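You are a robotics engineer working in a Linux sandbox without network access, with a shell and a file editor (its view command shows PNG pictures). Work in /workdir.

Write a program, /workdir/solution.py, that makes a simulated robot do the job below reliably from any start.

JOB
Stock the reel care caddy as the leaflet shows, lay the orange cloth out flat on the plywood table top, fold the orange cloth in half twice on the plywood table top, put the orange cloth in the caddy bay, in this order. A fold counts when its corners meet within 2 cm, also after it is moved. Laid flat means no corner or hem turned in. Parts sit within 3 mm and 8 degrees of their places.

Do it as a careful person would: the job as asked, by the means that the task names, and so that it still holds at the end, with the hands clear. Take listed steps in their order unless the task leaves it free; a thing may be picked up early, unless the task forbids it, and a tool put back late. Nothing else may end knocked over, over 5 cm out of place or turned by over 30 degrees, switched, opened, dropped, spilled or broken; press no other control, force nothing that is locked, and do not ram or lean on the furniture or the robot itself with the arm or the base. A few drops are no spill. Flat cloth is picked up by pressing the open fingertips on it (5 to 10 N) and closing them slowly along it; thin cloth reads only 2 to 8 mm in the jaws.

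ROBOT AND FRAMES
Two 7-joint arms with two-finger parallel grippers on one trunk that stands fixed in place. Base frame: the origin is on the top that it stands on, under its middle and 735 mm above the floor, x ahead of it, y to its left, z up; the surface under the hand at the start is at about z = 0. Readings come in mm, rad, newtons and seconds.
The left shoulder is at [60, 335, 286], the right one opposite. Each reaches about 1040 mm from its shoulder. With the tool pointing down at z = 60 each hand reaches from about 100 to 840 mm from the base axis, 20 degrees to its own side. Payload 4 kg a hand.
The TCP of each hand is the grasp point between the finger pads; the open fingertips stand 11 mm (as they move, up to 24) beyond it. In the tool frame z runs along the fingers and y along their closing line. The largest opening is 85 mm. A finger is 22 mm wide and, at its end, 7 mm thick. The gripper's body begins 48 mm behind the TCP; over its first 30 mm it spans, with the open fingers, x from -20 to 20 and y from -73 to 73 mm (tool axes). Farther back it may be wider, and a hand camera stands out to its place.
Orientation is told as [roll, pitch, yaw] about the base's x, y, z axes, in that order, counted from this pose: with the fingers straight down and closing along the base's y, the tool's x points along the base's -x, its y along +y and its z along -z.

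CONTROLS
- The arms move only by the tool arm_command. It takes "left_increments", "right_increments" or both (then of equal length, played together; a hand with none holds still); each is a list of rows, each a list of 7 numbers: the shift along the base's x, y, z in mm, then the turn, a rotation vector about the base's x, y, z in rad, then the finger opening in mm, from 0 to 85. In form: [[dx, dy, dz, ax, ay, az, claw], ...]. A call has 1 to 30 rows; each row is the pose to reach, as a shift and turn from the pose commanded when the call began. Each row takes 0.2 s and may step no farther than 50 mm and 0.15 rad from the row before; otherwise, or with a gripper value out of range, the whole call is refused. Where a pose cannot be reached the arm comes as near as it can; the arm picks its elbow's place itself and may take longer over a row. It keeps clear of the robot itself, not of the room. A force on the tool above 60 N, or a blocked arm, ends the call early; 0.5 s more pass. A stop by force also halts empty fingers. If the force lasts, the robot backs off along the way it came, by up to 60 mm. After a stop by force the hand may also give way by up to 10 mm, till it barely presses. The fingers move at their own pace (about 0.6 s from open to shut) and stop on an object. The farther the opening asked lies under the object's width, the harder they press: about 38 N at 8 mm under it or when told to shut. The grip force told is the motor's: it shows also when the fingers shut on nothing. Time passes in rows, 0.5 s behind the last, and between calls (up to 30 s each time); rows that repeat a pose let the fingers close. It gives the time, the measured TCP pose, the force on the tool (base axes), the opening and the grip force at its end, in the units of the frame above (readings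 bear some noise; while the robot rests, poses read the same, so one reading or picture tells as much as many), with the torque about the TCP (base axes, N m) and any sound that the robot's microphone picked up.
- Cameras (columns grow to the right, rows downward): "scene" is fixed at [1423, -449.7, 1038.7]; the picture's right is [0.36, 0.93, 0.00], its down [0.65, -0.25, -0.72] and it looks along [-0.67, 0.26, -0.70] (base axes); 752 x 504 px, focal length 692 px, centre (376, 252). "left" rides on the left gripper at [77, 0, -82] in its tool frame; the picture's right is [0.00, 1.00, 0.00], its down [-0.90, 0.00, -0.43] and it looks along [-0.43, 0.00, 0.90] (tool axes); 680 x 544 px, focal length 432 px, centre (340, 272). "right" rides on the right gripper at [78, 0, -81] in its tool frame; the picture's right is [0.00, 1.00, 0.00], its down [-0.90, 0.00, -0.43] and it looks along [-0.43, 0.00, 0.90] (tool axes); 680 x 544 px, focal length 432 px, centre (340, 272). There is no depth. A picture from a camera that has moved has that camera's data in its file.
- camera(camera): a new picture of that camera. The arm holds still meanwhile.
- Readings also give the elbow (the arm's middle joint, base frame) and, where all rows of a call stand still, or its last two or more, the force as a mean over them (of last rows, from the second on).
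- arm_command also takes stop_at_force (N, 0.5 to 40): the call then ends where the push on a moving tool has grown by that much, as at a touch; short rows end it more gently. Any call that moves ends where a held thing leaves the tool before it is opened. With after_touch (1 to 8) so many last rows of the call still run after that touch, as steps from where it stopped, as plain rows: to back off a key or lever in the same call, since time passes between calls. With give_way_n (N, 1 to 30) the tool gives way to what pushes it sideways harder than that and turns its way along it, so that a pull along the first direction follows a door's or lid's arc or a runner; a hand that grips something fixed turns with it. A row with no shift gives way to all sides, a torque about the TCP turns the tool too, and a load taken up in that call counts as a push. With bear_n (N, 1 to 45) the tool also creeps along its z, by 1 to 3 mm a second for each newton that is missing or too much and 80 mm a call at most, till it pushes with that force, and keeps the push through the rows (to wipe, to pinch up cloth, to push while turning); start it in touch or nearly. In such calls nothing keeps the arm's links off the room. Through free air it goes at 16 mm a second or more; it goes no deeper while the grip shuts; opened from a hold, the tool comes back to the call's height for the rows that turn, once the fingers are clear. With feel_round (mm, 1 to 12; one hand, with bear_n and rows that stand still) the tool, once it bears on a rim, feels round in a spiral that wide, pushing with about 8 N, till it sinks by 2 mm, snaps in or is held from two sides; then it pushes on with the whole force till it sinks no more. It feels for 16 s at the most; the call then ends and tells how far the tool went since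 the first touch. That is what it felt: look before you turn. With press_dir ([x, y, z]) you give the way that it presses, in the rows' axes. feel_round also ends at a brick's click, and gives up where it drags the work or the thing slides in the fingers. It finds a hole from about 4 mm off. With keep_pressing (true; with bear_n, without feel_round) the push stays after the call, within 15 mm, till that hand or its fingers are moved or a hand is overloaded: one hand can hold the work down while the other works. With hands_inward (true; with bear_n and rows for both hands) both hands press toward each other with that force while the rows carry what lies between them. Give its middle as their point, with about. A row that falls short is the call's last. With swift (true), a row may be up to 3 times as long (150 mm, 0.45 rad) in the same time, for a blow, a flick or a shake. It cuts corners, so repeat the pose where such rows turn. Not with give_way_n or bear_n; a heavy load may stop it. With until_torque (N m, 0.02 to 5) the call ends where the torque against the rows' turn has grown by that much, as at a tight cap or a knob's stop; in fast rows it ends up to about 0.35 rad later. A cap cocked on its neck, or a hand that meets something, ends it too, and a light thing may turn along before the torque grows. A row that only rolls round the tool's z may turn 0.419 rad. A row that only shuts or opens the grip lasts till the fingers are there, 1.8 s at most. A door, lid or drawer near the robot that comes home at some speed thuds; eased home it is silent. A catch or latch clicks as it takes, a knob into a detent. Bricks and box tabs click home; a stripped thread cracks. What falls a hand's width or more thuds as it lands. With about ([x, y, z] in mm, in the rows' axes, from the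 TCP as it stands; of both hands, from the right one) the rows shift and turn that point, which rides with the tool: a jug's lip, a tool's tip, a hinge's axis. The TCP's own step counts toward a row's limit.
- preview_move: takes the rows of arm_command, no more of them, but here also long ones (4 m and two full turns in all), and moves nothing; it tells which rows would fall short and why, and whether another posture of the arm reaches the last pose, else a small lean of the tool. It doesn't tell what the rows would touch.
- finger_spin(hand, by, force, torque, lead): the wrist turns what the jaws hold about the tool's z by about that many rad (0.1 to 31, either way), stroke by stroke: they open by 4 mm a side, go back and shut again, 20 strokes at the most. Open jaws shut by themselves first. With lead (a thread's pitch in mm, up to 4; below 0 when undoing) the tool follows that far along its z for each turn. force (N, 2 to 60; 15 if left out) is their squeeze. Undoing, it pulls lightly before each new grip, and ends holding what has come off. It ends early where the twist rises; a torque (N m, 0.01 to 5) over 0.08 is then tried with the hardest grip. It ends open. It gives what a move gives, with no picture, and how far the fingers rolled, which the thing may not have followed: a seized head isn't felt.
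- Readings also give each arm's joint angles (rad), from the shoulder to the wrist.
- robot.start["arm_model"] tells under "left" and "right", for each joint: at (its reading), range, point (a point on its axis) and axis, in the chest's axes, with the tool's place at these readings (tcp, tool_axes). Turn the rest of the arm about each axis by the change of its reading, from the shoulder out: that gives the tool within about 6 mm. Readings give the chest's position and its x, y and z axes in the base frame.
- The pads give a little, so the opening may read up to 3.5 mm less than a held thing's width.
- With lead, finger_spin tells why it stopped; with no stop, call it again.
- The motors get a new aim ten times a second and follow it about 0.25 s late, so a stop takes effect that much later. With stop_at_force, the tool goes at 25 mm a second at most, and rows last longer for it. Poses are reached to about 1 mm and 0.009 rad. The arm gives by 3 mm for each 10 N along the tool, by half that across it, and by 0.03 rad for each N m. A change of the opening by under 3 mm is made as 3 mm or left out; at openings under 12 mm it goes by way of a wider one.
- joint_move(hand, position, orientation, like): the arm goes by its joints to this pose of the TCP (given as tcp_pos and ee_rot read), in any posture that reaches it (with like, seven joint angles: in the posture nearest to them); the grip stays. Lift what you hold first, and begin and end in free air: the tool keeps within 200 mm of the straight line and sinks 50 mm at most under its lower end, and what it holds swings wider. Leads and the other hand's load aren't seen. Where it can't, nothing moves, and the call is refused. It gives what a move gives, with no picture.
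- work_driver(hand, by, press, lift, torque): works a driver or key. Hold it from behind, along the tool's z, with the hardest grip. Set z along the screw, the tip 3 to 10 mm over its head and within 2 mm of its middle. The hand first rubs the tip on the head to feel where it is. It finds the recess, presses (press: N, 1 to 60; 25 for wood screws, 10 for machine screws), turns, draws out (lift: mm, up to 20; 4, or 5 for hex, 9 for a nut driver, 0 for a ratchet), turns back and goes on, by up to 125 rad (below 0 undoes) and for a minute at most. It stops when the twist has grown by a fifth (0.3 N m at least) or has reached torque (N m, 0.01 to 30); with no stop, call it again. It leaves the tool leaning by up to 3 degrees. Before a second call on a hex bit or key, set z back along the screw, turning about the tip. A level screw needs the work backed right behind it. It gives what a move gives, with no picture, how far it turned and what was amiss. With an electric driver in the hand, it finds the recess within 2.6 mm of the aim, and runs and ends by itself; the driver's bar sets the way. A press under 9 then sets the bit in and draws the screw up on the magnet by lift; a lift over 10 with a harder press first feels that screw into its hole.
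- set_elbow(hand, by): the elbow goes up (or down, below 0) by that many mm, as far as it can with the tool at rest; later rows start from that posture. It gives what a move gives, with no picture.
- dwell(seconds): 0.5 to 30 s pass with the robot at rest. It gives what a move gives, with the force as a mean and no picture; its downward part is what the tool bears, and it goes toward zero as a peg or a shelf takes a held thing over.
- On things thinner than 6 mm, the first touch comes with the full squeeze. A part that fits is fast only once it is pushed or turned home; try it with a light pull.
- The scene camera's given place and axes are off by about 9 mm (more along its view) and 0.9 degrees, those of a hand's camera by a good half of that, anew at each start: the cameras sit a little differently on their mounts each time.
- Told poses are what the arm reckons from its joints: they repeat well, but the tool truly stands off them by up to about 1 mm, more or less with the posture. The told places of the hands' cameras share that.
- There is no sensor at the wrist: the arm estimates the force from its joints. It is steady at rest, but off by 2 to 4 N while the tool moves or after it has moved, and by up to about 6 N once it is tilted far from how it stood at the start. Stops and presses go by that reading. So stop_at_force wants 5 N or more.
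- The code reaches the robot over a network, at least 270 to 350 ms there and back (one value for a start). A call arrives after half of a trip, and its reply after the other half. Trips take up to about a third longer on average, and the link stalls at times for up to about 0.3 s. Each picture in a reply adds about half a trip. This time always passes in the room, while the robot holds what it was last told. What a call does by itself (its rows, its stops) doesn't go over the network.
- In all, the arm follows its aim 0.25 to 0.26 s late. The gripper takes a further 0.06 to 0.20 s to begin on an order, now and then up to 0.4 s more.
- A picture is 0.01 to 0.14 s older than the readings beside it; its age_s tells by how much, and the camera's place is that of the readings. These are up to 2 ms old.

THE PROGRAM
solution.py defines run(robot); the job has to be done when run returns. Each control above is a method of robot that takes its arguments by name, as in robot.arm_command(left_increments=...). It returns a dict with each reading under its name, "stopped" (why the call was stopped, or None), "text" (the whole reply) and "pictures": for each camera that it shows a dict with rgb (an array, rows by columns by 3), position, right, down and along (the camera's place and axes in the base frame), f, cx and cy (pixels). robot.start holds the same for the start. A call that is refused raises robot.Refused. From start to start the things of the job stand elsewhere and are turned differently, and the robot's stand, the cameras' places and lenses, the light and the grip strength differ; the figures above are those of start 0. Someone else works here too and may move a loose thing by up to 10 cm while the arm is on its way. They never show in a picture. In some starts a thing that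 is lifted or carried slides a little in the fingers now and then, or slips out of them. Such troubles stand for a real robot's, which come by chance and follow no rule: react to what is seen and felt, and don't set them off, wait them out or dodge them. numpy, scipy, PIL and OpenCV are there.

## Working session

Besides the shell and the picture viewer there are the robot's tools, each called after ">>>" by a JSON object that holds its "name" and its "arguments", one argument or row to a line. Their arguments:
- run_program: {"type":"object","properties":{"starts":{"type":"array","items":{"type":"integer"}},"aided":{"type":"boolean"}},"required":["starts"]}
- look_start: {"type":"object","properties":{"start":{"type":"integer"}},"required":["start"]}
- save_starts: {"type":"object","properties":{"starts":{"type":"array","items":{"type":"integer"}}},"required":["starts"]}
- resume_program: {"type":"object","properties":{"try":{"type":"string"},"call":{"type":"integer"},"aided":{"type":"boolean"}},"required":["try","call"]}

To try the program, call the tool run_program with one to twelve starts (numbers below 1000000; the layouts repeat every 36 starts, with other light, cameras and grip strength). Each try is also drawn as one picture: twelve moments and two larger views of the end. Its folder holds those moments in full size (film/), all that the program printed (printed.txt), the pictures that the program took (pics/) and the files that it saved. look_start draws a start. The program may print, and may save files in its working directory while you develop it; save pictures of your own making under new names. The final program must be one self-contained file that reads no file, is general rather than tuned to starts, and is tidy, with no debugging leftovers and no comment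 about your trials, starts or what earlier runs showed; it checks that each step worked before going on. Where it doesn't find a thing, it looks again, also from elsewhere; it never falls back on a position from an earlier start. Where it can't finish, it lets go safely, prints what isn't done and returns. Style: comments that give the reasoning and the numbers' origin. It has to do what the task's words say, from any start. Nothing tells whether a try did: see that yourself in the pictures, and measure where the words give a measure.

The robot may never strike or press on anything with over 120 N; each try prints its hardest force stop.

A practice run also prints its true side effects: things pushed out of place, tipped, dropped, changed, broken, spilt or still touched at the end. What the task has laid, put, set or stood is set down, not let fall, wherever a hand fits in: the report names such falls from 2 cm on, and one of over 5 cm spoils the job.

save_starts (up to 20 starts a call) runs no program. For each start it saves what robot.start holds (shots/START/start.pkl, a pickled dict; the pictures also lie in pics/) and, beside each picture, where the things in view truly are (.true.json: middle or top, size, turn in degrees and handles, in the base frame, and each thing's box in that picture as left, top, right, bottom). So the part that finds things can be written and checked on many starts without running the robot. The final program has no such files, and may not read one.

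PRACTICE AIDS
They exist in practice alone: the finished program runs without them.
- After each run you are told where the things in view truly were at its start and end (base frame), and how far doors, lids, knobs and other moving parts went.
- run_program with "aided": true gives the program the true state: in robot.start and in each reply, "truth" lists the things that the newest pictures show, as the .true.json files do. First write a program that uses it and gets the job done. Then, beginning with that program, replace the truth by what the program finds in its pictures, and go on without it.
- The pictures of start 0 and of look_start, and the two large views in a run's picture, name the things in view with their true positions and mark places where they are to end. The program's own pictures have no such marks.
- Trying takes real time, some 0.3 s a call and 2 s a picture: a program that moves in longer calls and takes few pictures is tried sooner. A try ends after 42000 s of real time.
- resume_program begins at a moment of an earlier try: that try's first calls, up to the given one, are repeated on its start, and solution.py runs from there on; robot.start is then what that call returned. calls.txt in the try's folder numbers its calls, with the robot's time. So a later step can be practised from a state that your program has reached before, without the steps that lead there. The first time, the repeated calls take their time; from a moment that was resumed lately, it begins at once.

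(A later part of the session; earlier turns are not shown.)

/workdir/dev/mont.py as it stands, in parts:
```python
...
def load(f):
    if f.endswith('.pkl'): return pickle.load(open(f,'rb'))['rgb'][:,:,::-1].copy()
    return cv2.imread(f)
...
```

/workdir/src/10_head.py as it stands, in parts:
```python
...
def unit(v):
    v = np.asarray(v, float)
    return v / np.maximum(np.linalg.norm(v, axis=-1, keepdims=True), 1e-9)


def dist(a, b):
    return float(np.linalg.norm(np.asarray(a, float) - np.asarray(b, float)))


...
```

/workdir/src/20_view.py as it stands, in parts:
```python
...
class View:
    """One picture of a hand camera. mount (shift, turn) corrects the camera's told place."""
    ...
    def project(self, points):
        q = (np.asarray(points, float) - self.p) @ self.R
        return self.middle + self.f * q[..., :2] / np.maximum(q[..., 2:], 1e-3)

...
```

View /workdir/tmp/v.jpg

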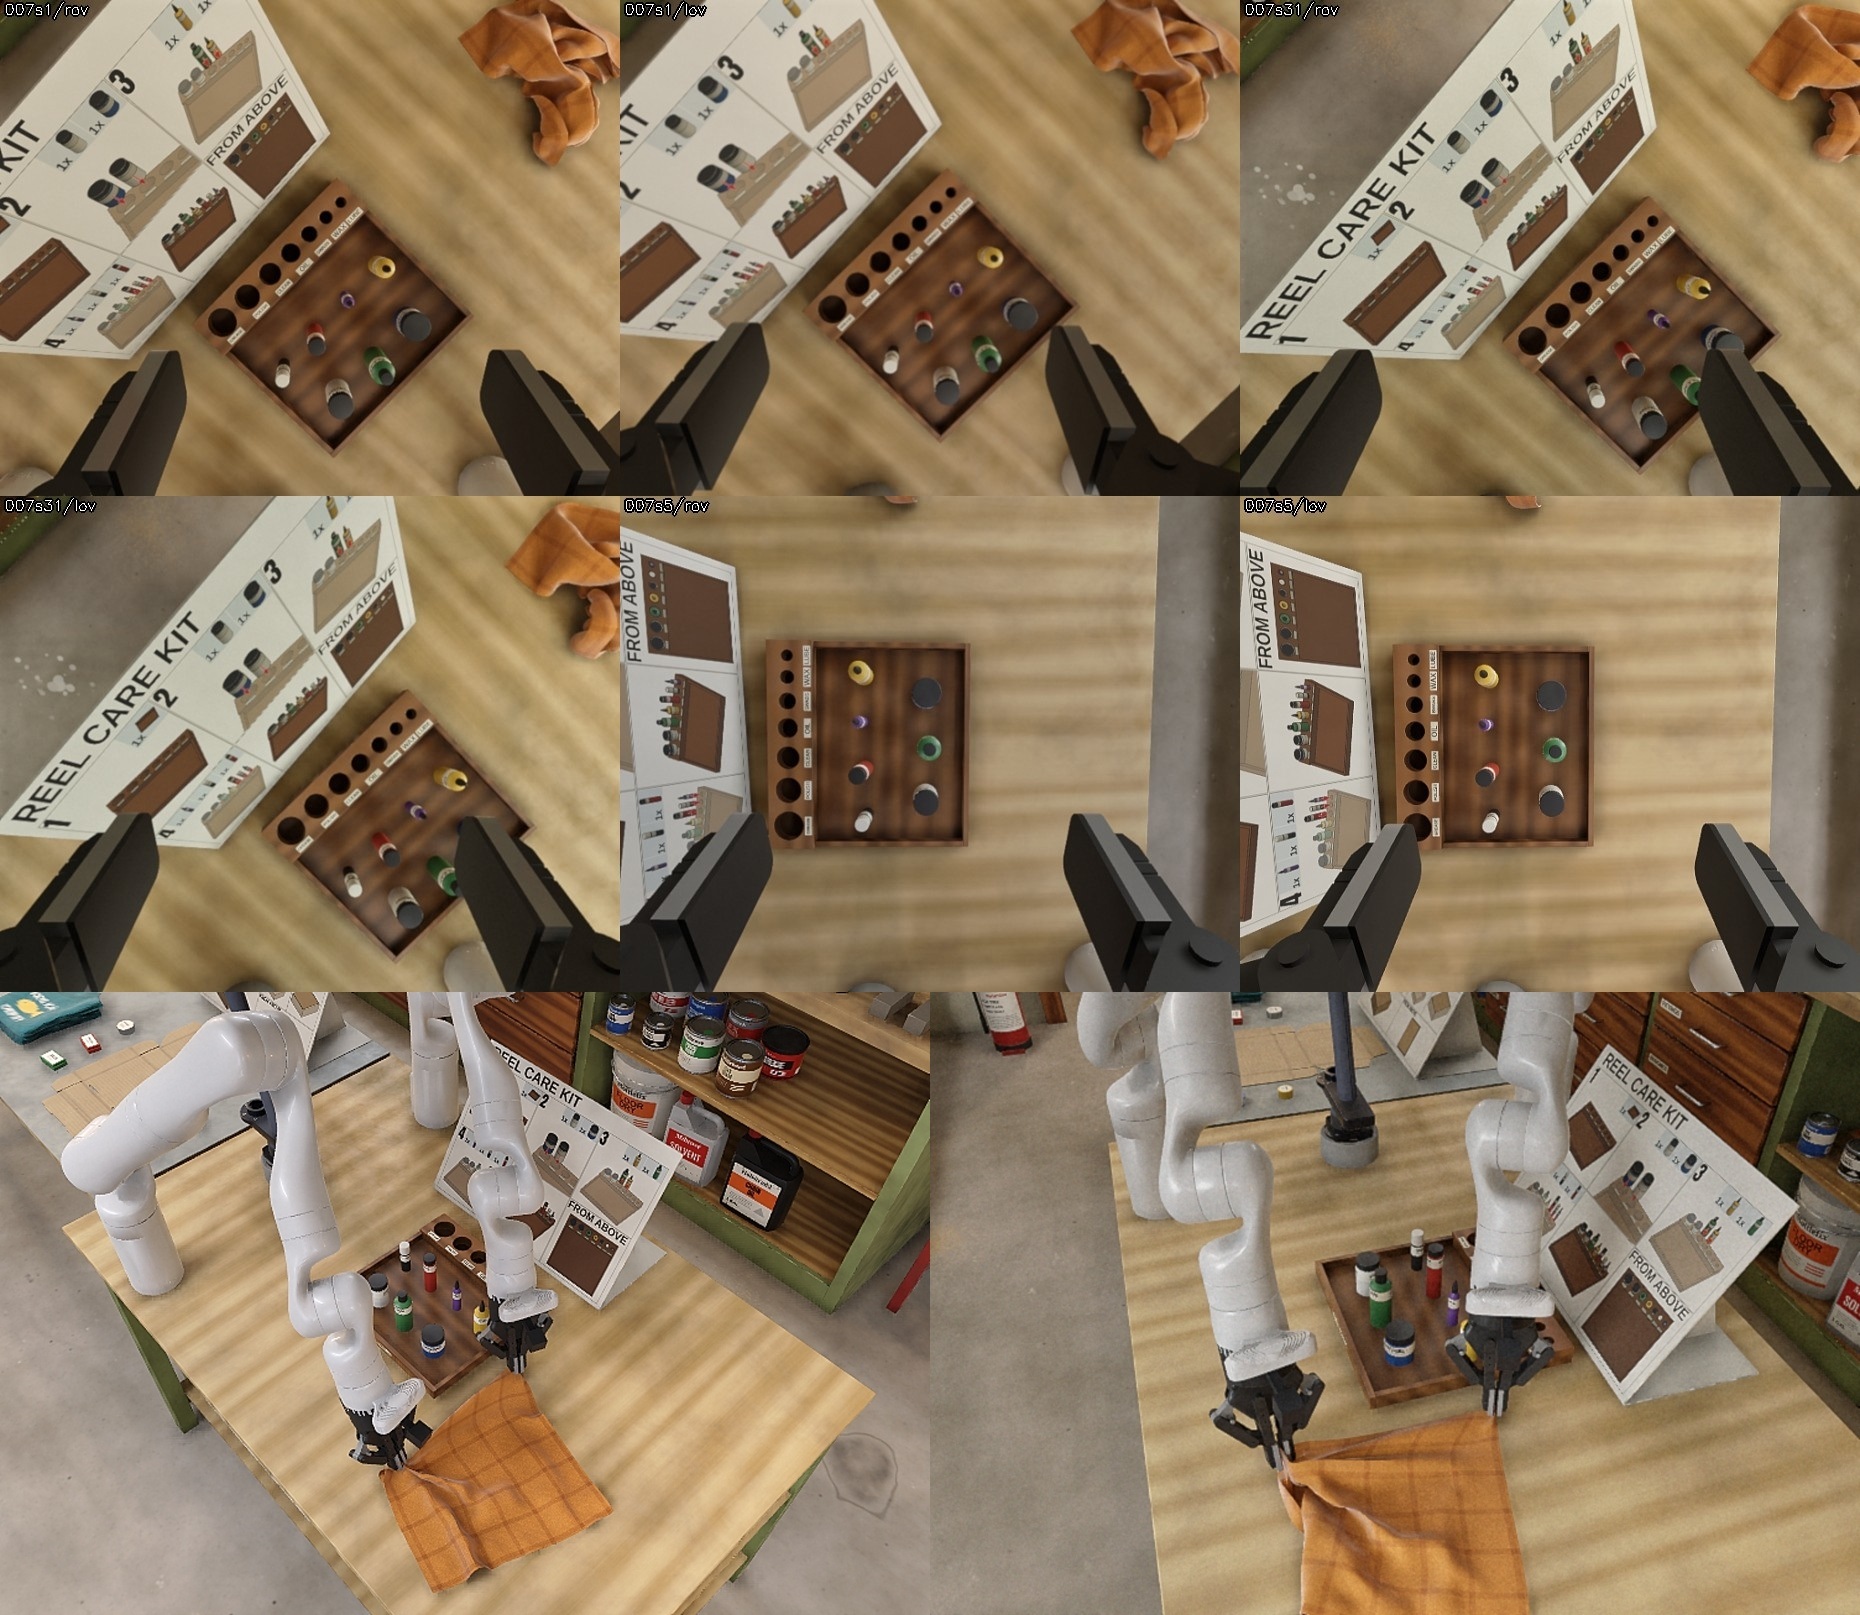

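```bash
cd /workdir; cat > dev/t8.py <<'E'
import glob,pickle,time,os
for f in sorted(glob.glob('src/[1-4]*.py')): exec(open(f).read())
ims=[]
def crop(pic,p,R):
    v=View(pic,np.zeros(6)); c=v.project(p-R[:,2]*150); k=4
    d=dist(v.p,p); h=int(220*v.f/d)
    im=cv2.copyMakeBorder(v.rgb[:,:,::-1],300,300,300,300,0)[int(c[1])+300-h:int(c[1])+300+h,int(c[0])+300-h:int(c[0])+300+h]
    s=600/(2*h); im=cv2.resize(im,(600,600),interpolation=cv2.INTER_CUBIC)
    P=lambda q: tuple(((v.project(p+R@np.array(q,float))-np.floor(c)+h+.5)*s).astype(int).tolist())
    for z in (0,-50,-100,-150,-200,-250,-310):
        cv2.line(im,P((-100,0,z)),P((100,0,z)),(0,255,0),1)
        for x in (-100,-50,0,50,100): cv2.circle(im,P((x,0,z)),3,(0,0,255) if x>0 else (255,0,0),-1)
    ims.append(im)
c=[]
for s in range(36):
    d=pickle.load(open(f'shots/{s}/start.pkl','rb')); pic=d['pictures']['scene']
    for h in HANDS:
        p=np.array(d[h+'_tcp_pos']); r=unit(np.array(pic['position'])-p); v=View(pic,np.zeros(6)); q=v.project(p+UP*200)
        if 30<q[1]<470 and 50<q[0]<700: c.append((abs(r[0])+0.3*abs(r[2]),s,h))
for _,s,h in sorted(c)[:6]:
    d=pickle.load(open(f'shots/{s}/start.pkl','rb')); crop(d['pictures']['scene'],np.array(d[h+'_tcp_pos']),DOWN_AXES)
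cv2.imwrite('tmp/v.jpg',np.vstack([np.hstack(ims[:3]),np.hstack(ims[3:6])]))
E
python3 dev/t8.py
```

```text
(no output)
```

View /workdir/tmp/v.jpg

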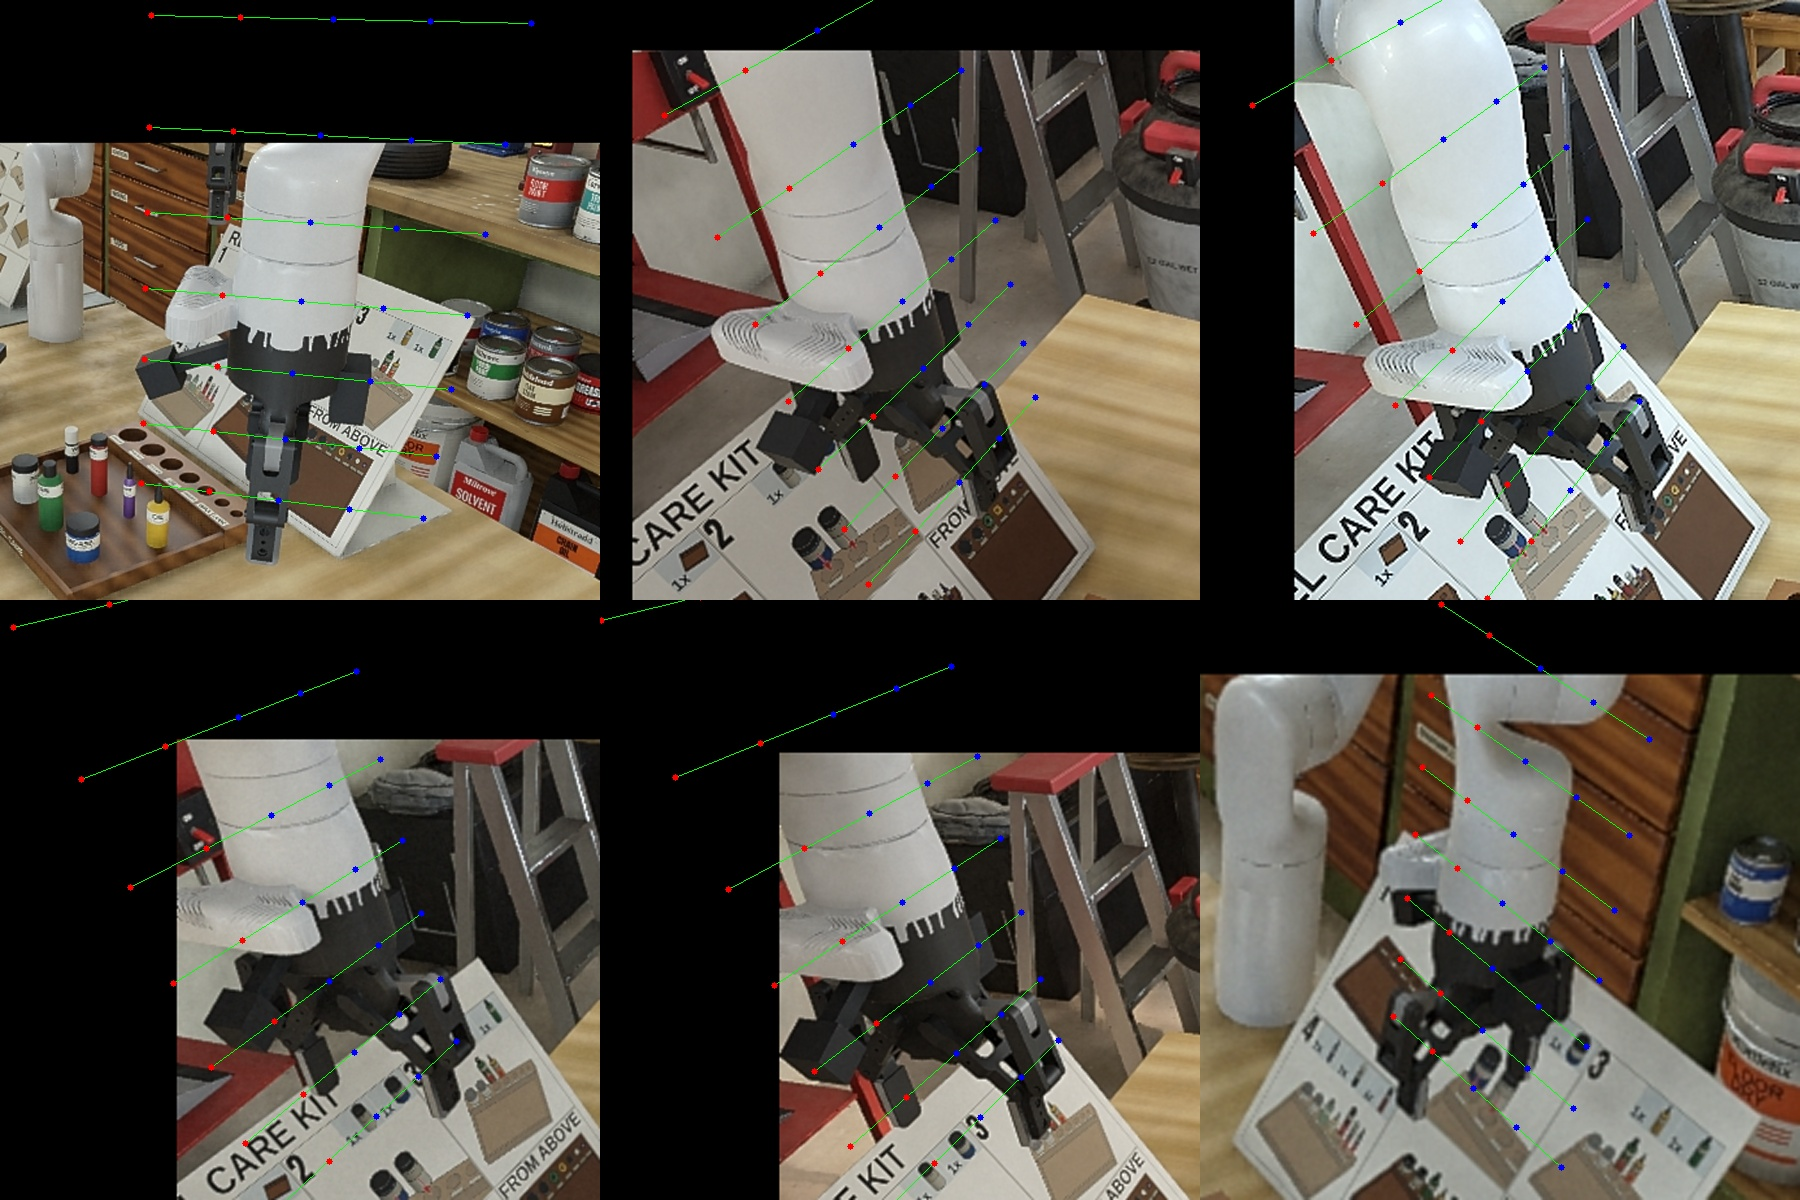

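```bash
cd /workdir; cat dev/t3.py; sed -n 1,30p dev/t4.py
```

```text
import sys; sys.path.insert(0,'dev')
import vis1
from vis1 import *
import pickle
vis1.HOLE_U[:]=[-107,-59,-15.5,24,59.5,91,119]; vis1.HOLE_D[:]=[39,34,30,26,22,18,15]; vis1.HOLE_V=108.0
m=np.array([-5.01,1.81,10.91,-.13/57.3,.63/57.3,-.08/57.3]); pose=(444.83,-2,-.002)
C=[((70,-75),19,47),((-70,-75),16.5,55),((0,-78),14.5,87),((95,10),12.5,81),((-32,8),10.5,82),((-95,5),8.5,64),((32,12),7,75)]
rows=[]
for names in (['rc2','h1','h1','h1','h3','h3','h1'],['h4','h2','h4','rc2','h4','h2','h4']):
  row=[]
  for (c,r,h),n in zip(C,names):
    v=View(pickle.load(open(f'runs/007_start34/{n}.pkl','rb')),m)
    b=to_base(pose,[*c,8]); d=v.p-b; d[2]=0; d/=np.linalg.norm(d); t=np.array([-d[1],d[0],0])
    S,Z=np.meshgrid(np.arange(-27,27,.2),np.arange(100,-6,-.2))
    P=b+S[...,None]*t+Z[...,None]*[0,0,1]+np.sqrt(np.maximum(r*r-S*S,0))[...,None]*d
    im=v.sample(v.rgb,v.project(P))[:,:,::-1].copy()
    for z in range(0,100,10): cv2.line(im,(0,int((100-z)*5)),(12,int((100-z)*5)),(0,255,255)); cv2.putText(im,str(z),(14,int((100-z)*5)+4),0,.4,(0,255,255))
    for s in (-r,r): cv2.line(im,(int((27+s)*5),0),(int((27+s)*5),529),(255,255,0))
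    cv2.line(im,(0,int((100-h)*5)),(270,int((100-h)*5)),(255,0,255))
    row.append(im)
  rows.append(np.hstack(row))
cv2.imwrite('tmp/v.jpg',np.vstack(rows))
import sys; sys.path.insert(0,'dev')
import vis1
from vis1 import *
import pickle
np.set_printoptions(precision=2,suppress=True,linewidth=170)
vis1.HOLE_U[:]=[-107,-59,-15.5,24,59.5,91,119]; vis1.HOLE_D[:]=[39,34,30,26,22,18,15]; vis1.HOLE_V=108.0
truth={1:(313.2,-103.6,-np.pi/4),3:(445,-2,0),5:(395,-2,0),31:(277.8,-209.7,-np.pi/4),34:(445,-2,0)}
C=[((70,-75),18.5,[('blue',3,17),('label',21,32),('cap',39,45)],47),((-70,-75),16,[('white',3,40),('cap',47,53)],55),((0,-78),14,[('green',3,45)],0),((95,10),12,[('yellow',3,33)],0),((-32,8),10,[('red',3,50)],82),((-95,5),8,[('wax',3,23),('white',47,62)],0),((32,12),6.5,[('purple',3,28)],0)]
P=rack_edges()[0]; acc={}; cal={}
for s in truth:
    for h in 'rl':
        vs=[]
        names=[h+n for n in ('ov','c0','c1','c2')]
        if (h=='r')==(s not in (1,31)): names+=['h0','h4']
        for n in names:
            v=View(pickle.load(open(f'runs/007_start{s}/{n}.pkl','rb')))
            sc2,p2=find_rack(v,to_base(truth[s],[0,105,0]),175,truth[s][2]+np.radians([-2,0,2]))
            x,e,q=settle_rack(v,p2); vs.append((v,e))
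        o=least_squares(lambda z:np.concatenate([misfit(v.place(z[3:9]),z[:3],e,P) for v,e in vs]),np.r_[truth[s],np.zeros(6)],loss='soft_l1',f_scale=.5,x_scale='jac')
        cal[s,h]=o.x
        for v,e in vs[1:4]:
            v.place(o.x[3:]); pose=o.x[:3]
            L=to_base(pose,np.concatenate([grid((u,82),(11,3.5),1,28).reshape(-1,3) for u in HOLE_U])); uv=v.project(L); c=v.sample(v.log,uv[v.sees(uv)]); wh=np.median(c[c.mean(1)>np.percentile(c.mean(1),60)],0)
            def add(name,Q):
                uv=v.project(Q).reshape(-1,2); uv=uv[v.sees(uv)]
                if len(uv)>5: c=v.sample(v.log,uv)-wh; acc.setdefault(name,[]).append(np.column_stack([c[:,0]-c[:,1],c[:,1]-c[:,2],c.mean(1)]))
            if v is vs[2][0]: print(s,h,np.exp(wh))
            for (c,r,bands,top) in C:
                b=to_base(pose,[*c,8]); d=v.p-b; a=np.arctan2(d[1],d[0])+np.linspace(-.8,.8,7)
                if top: add('captop',grid(b,(r*.6,r*.6),2,8+top))
```

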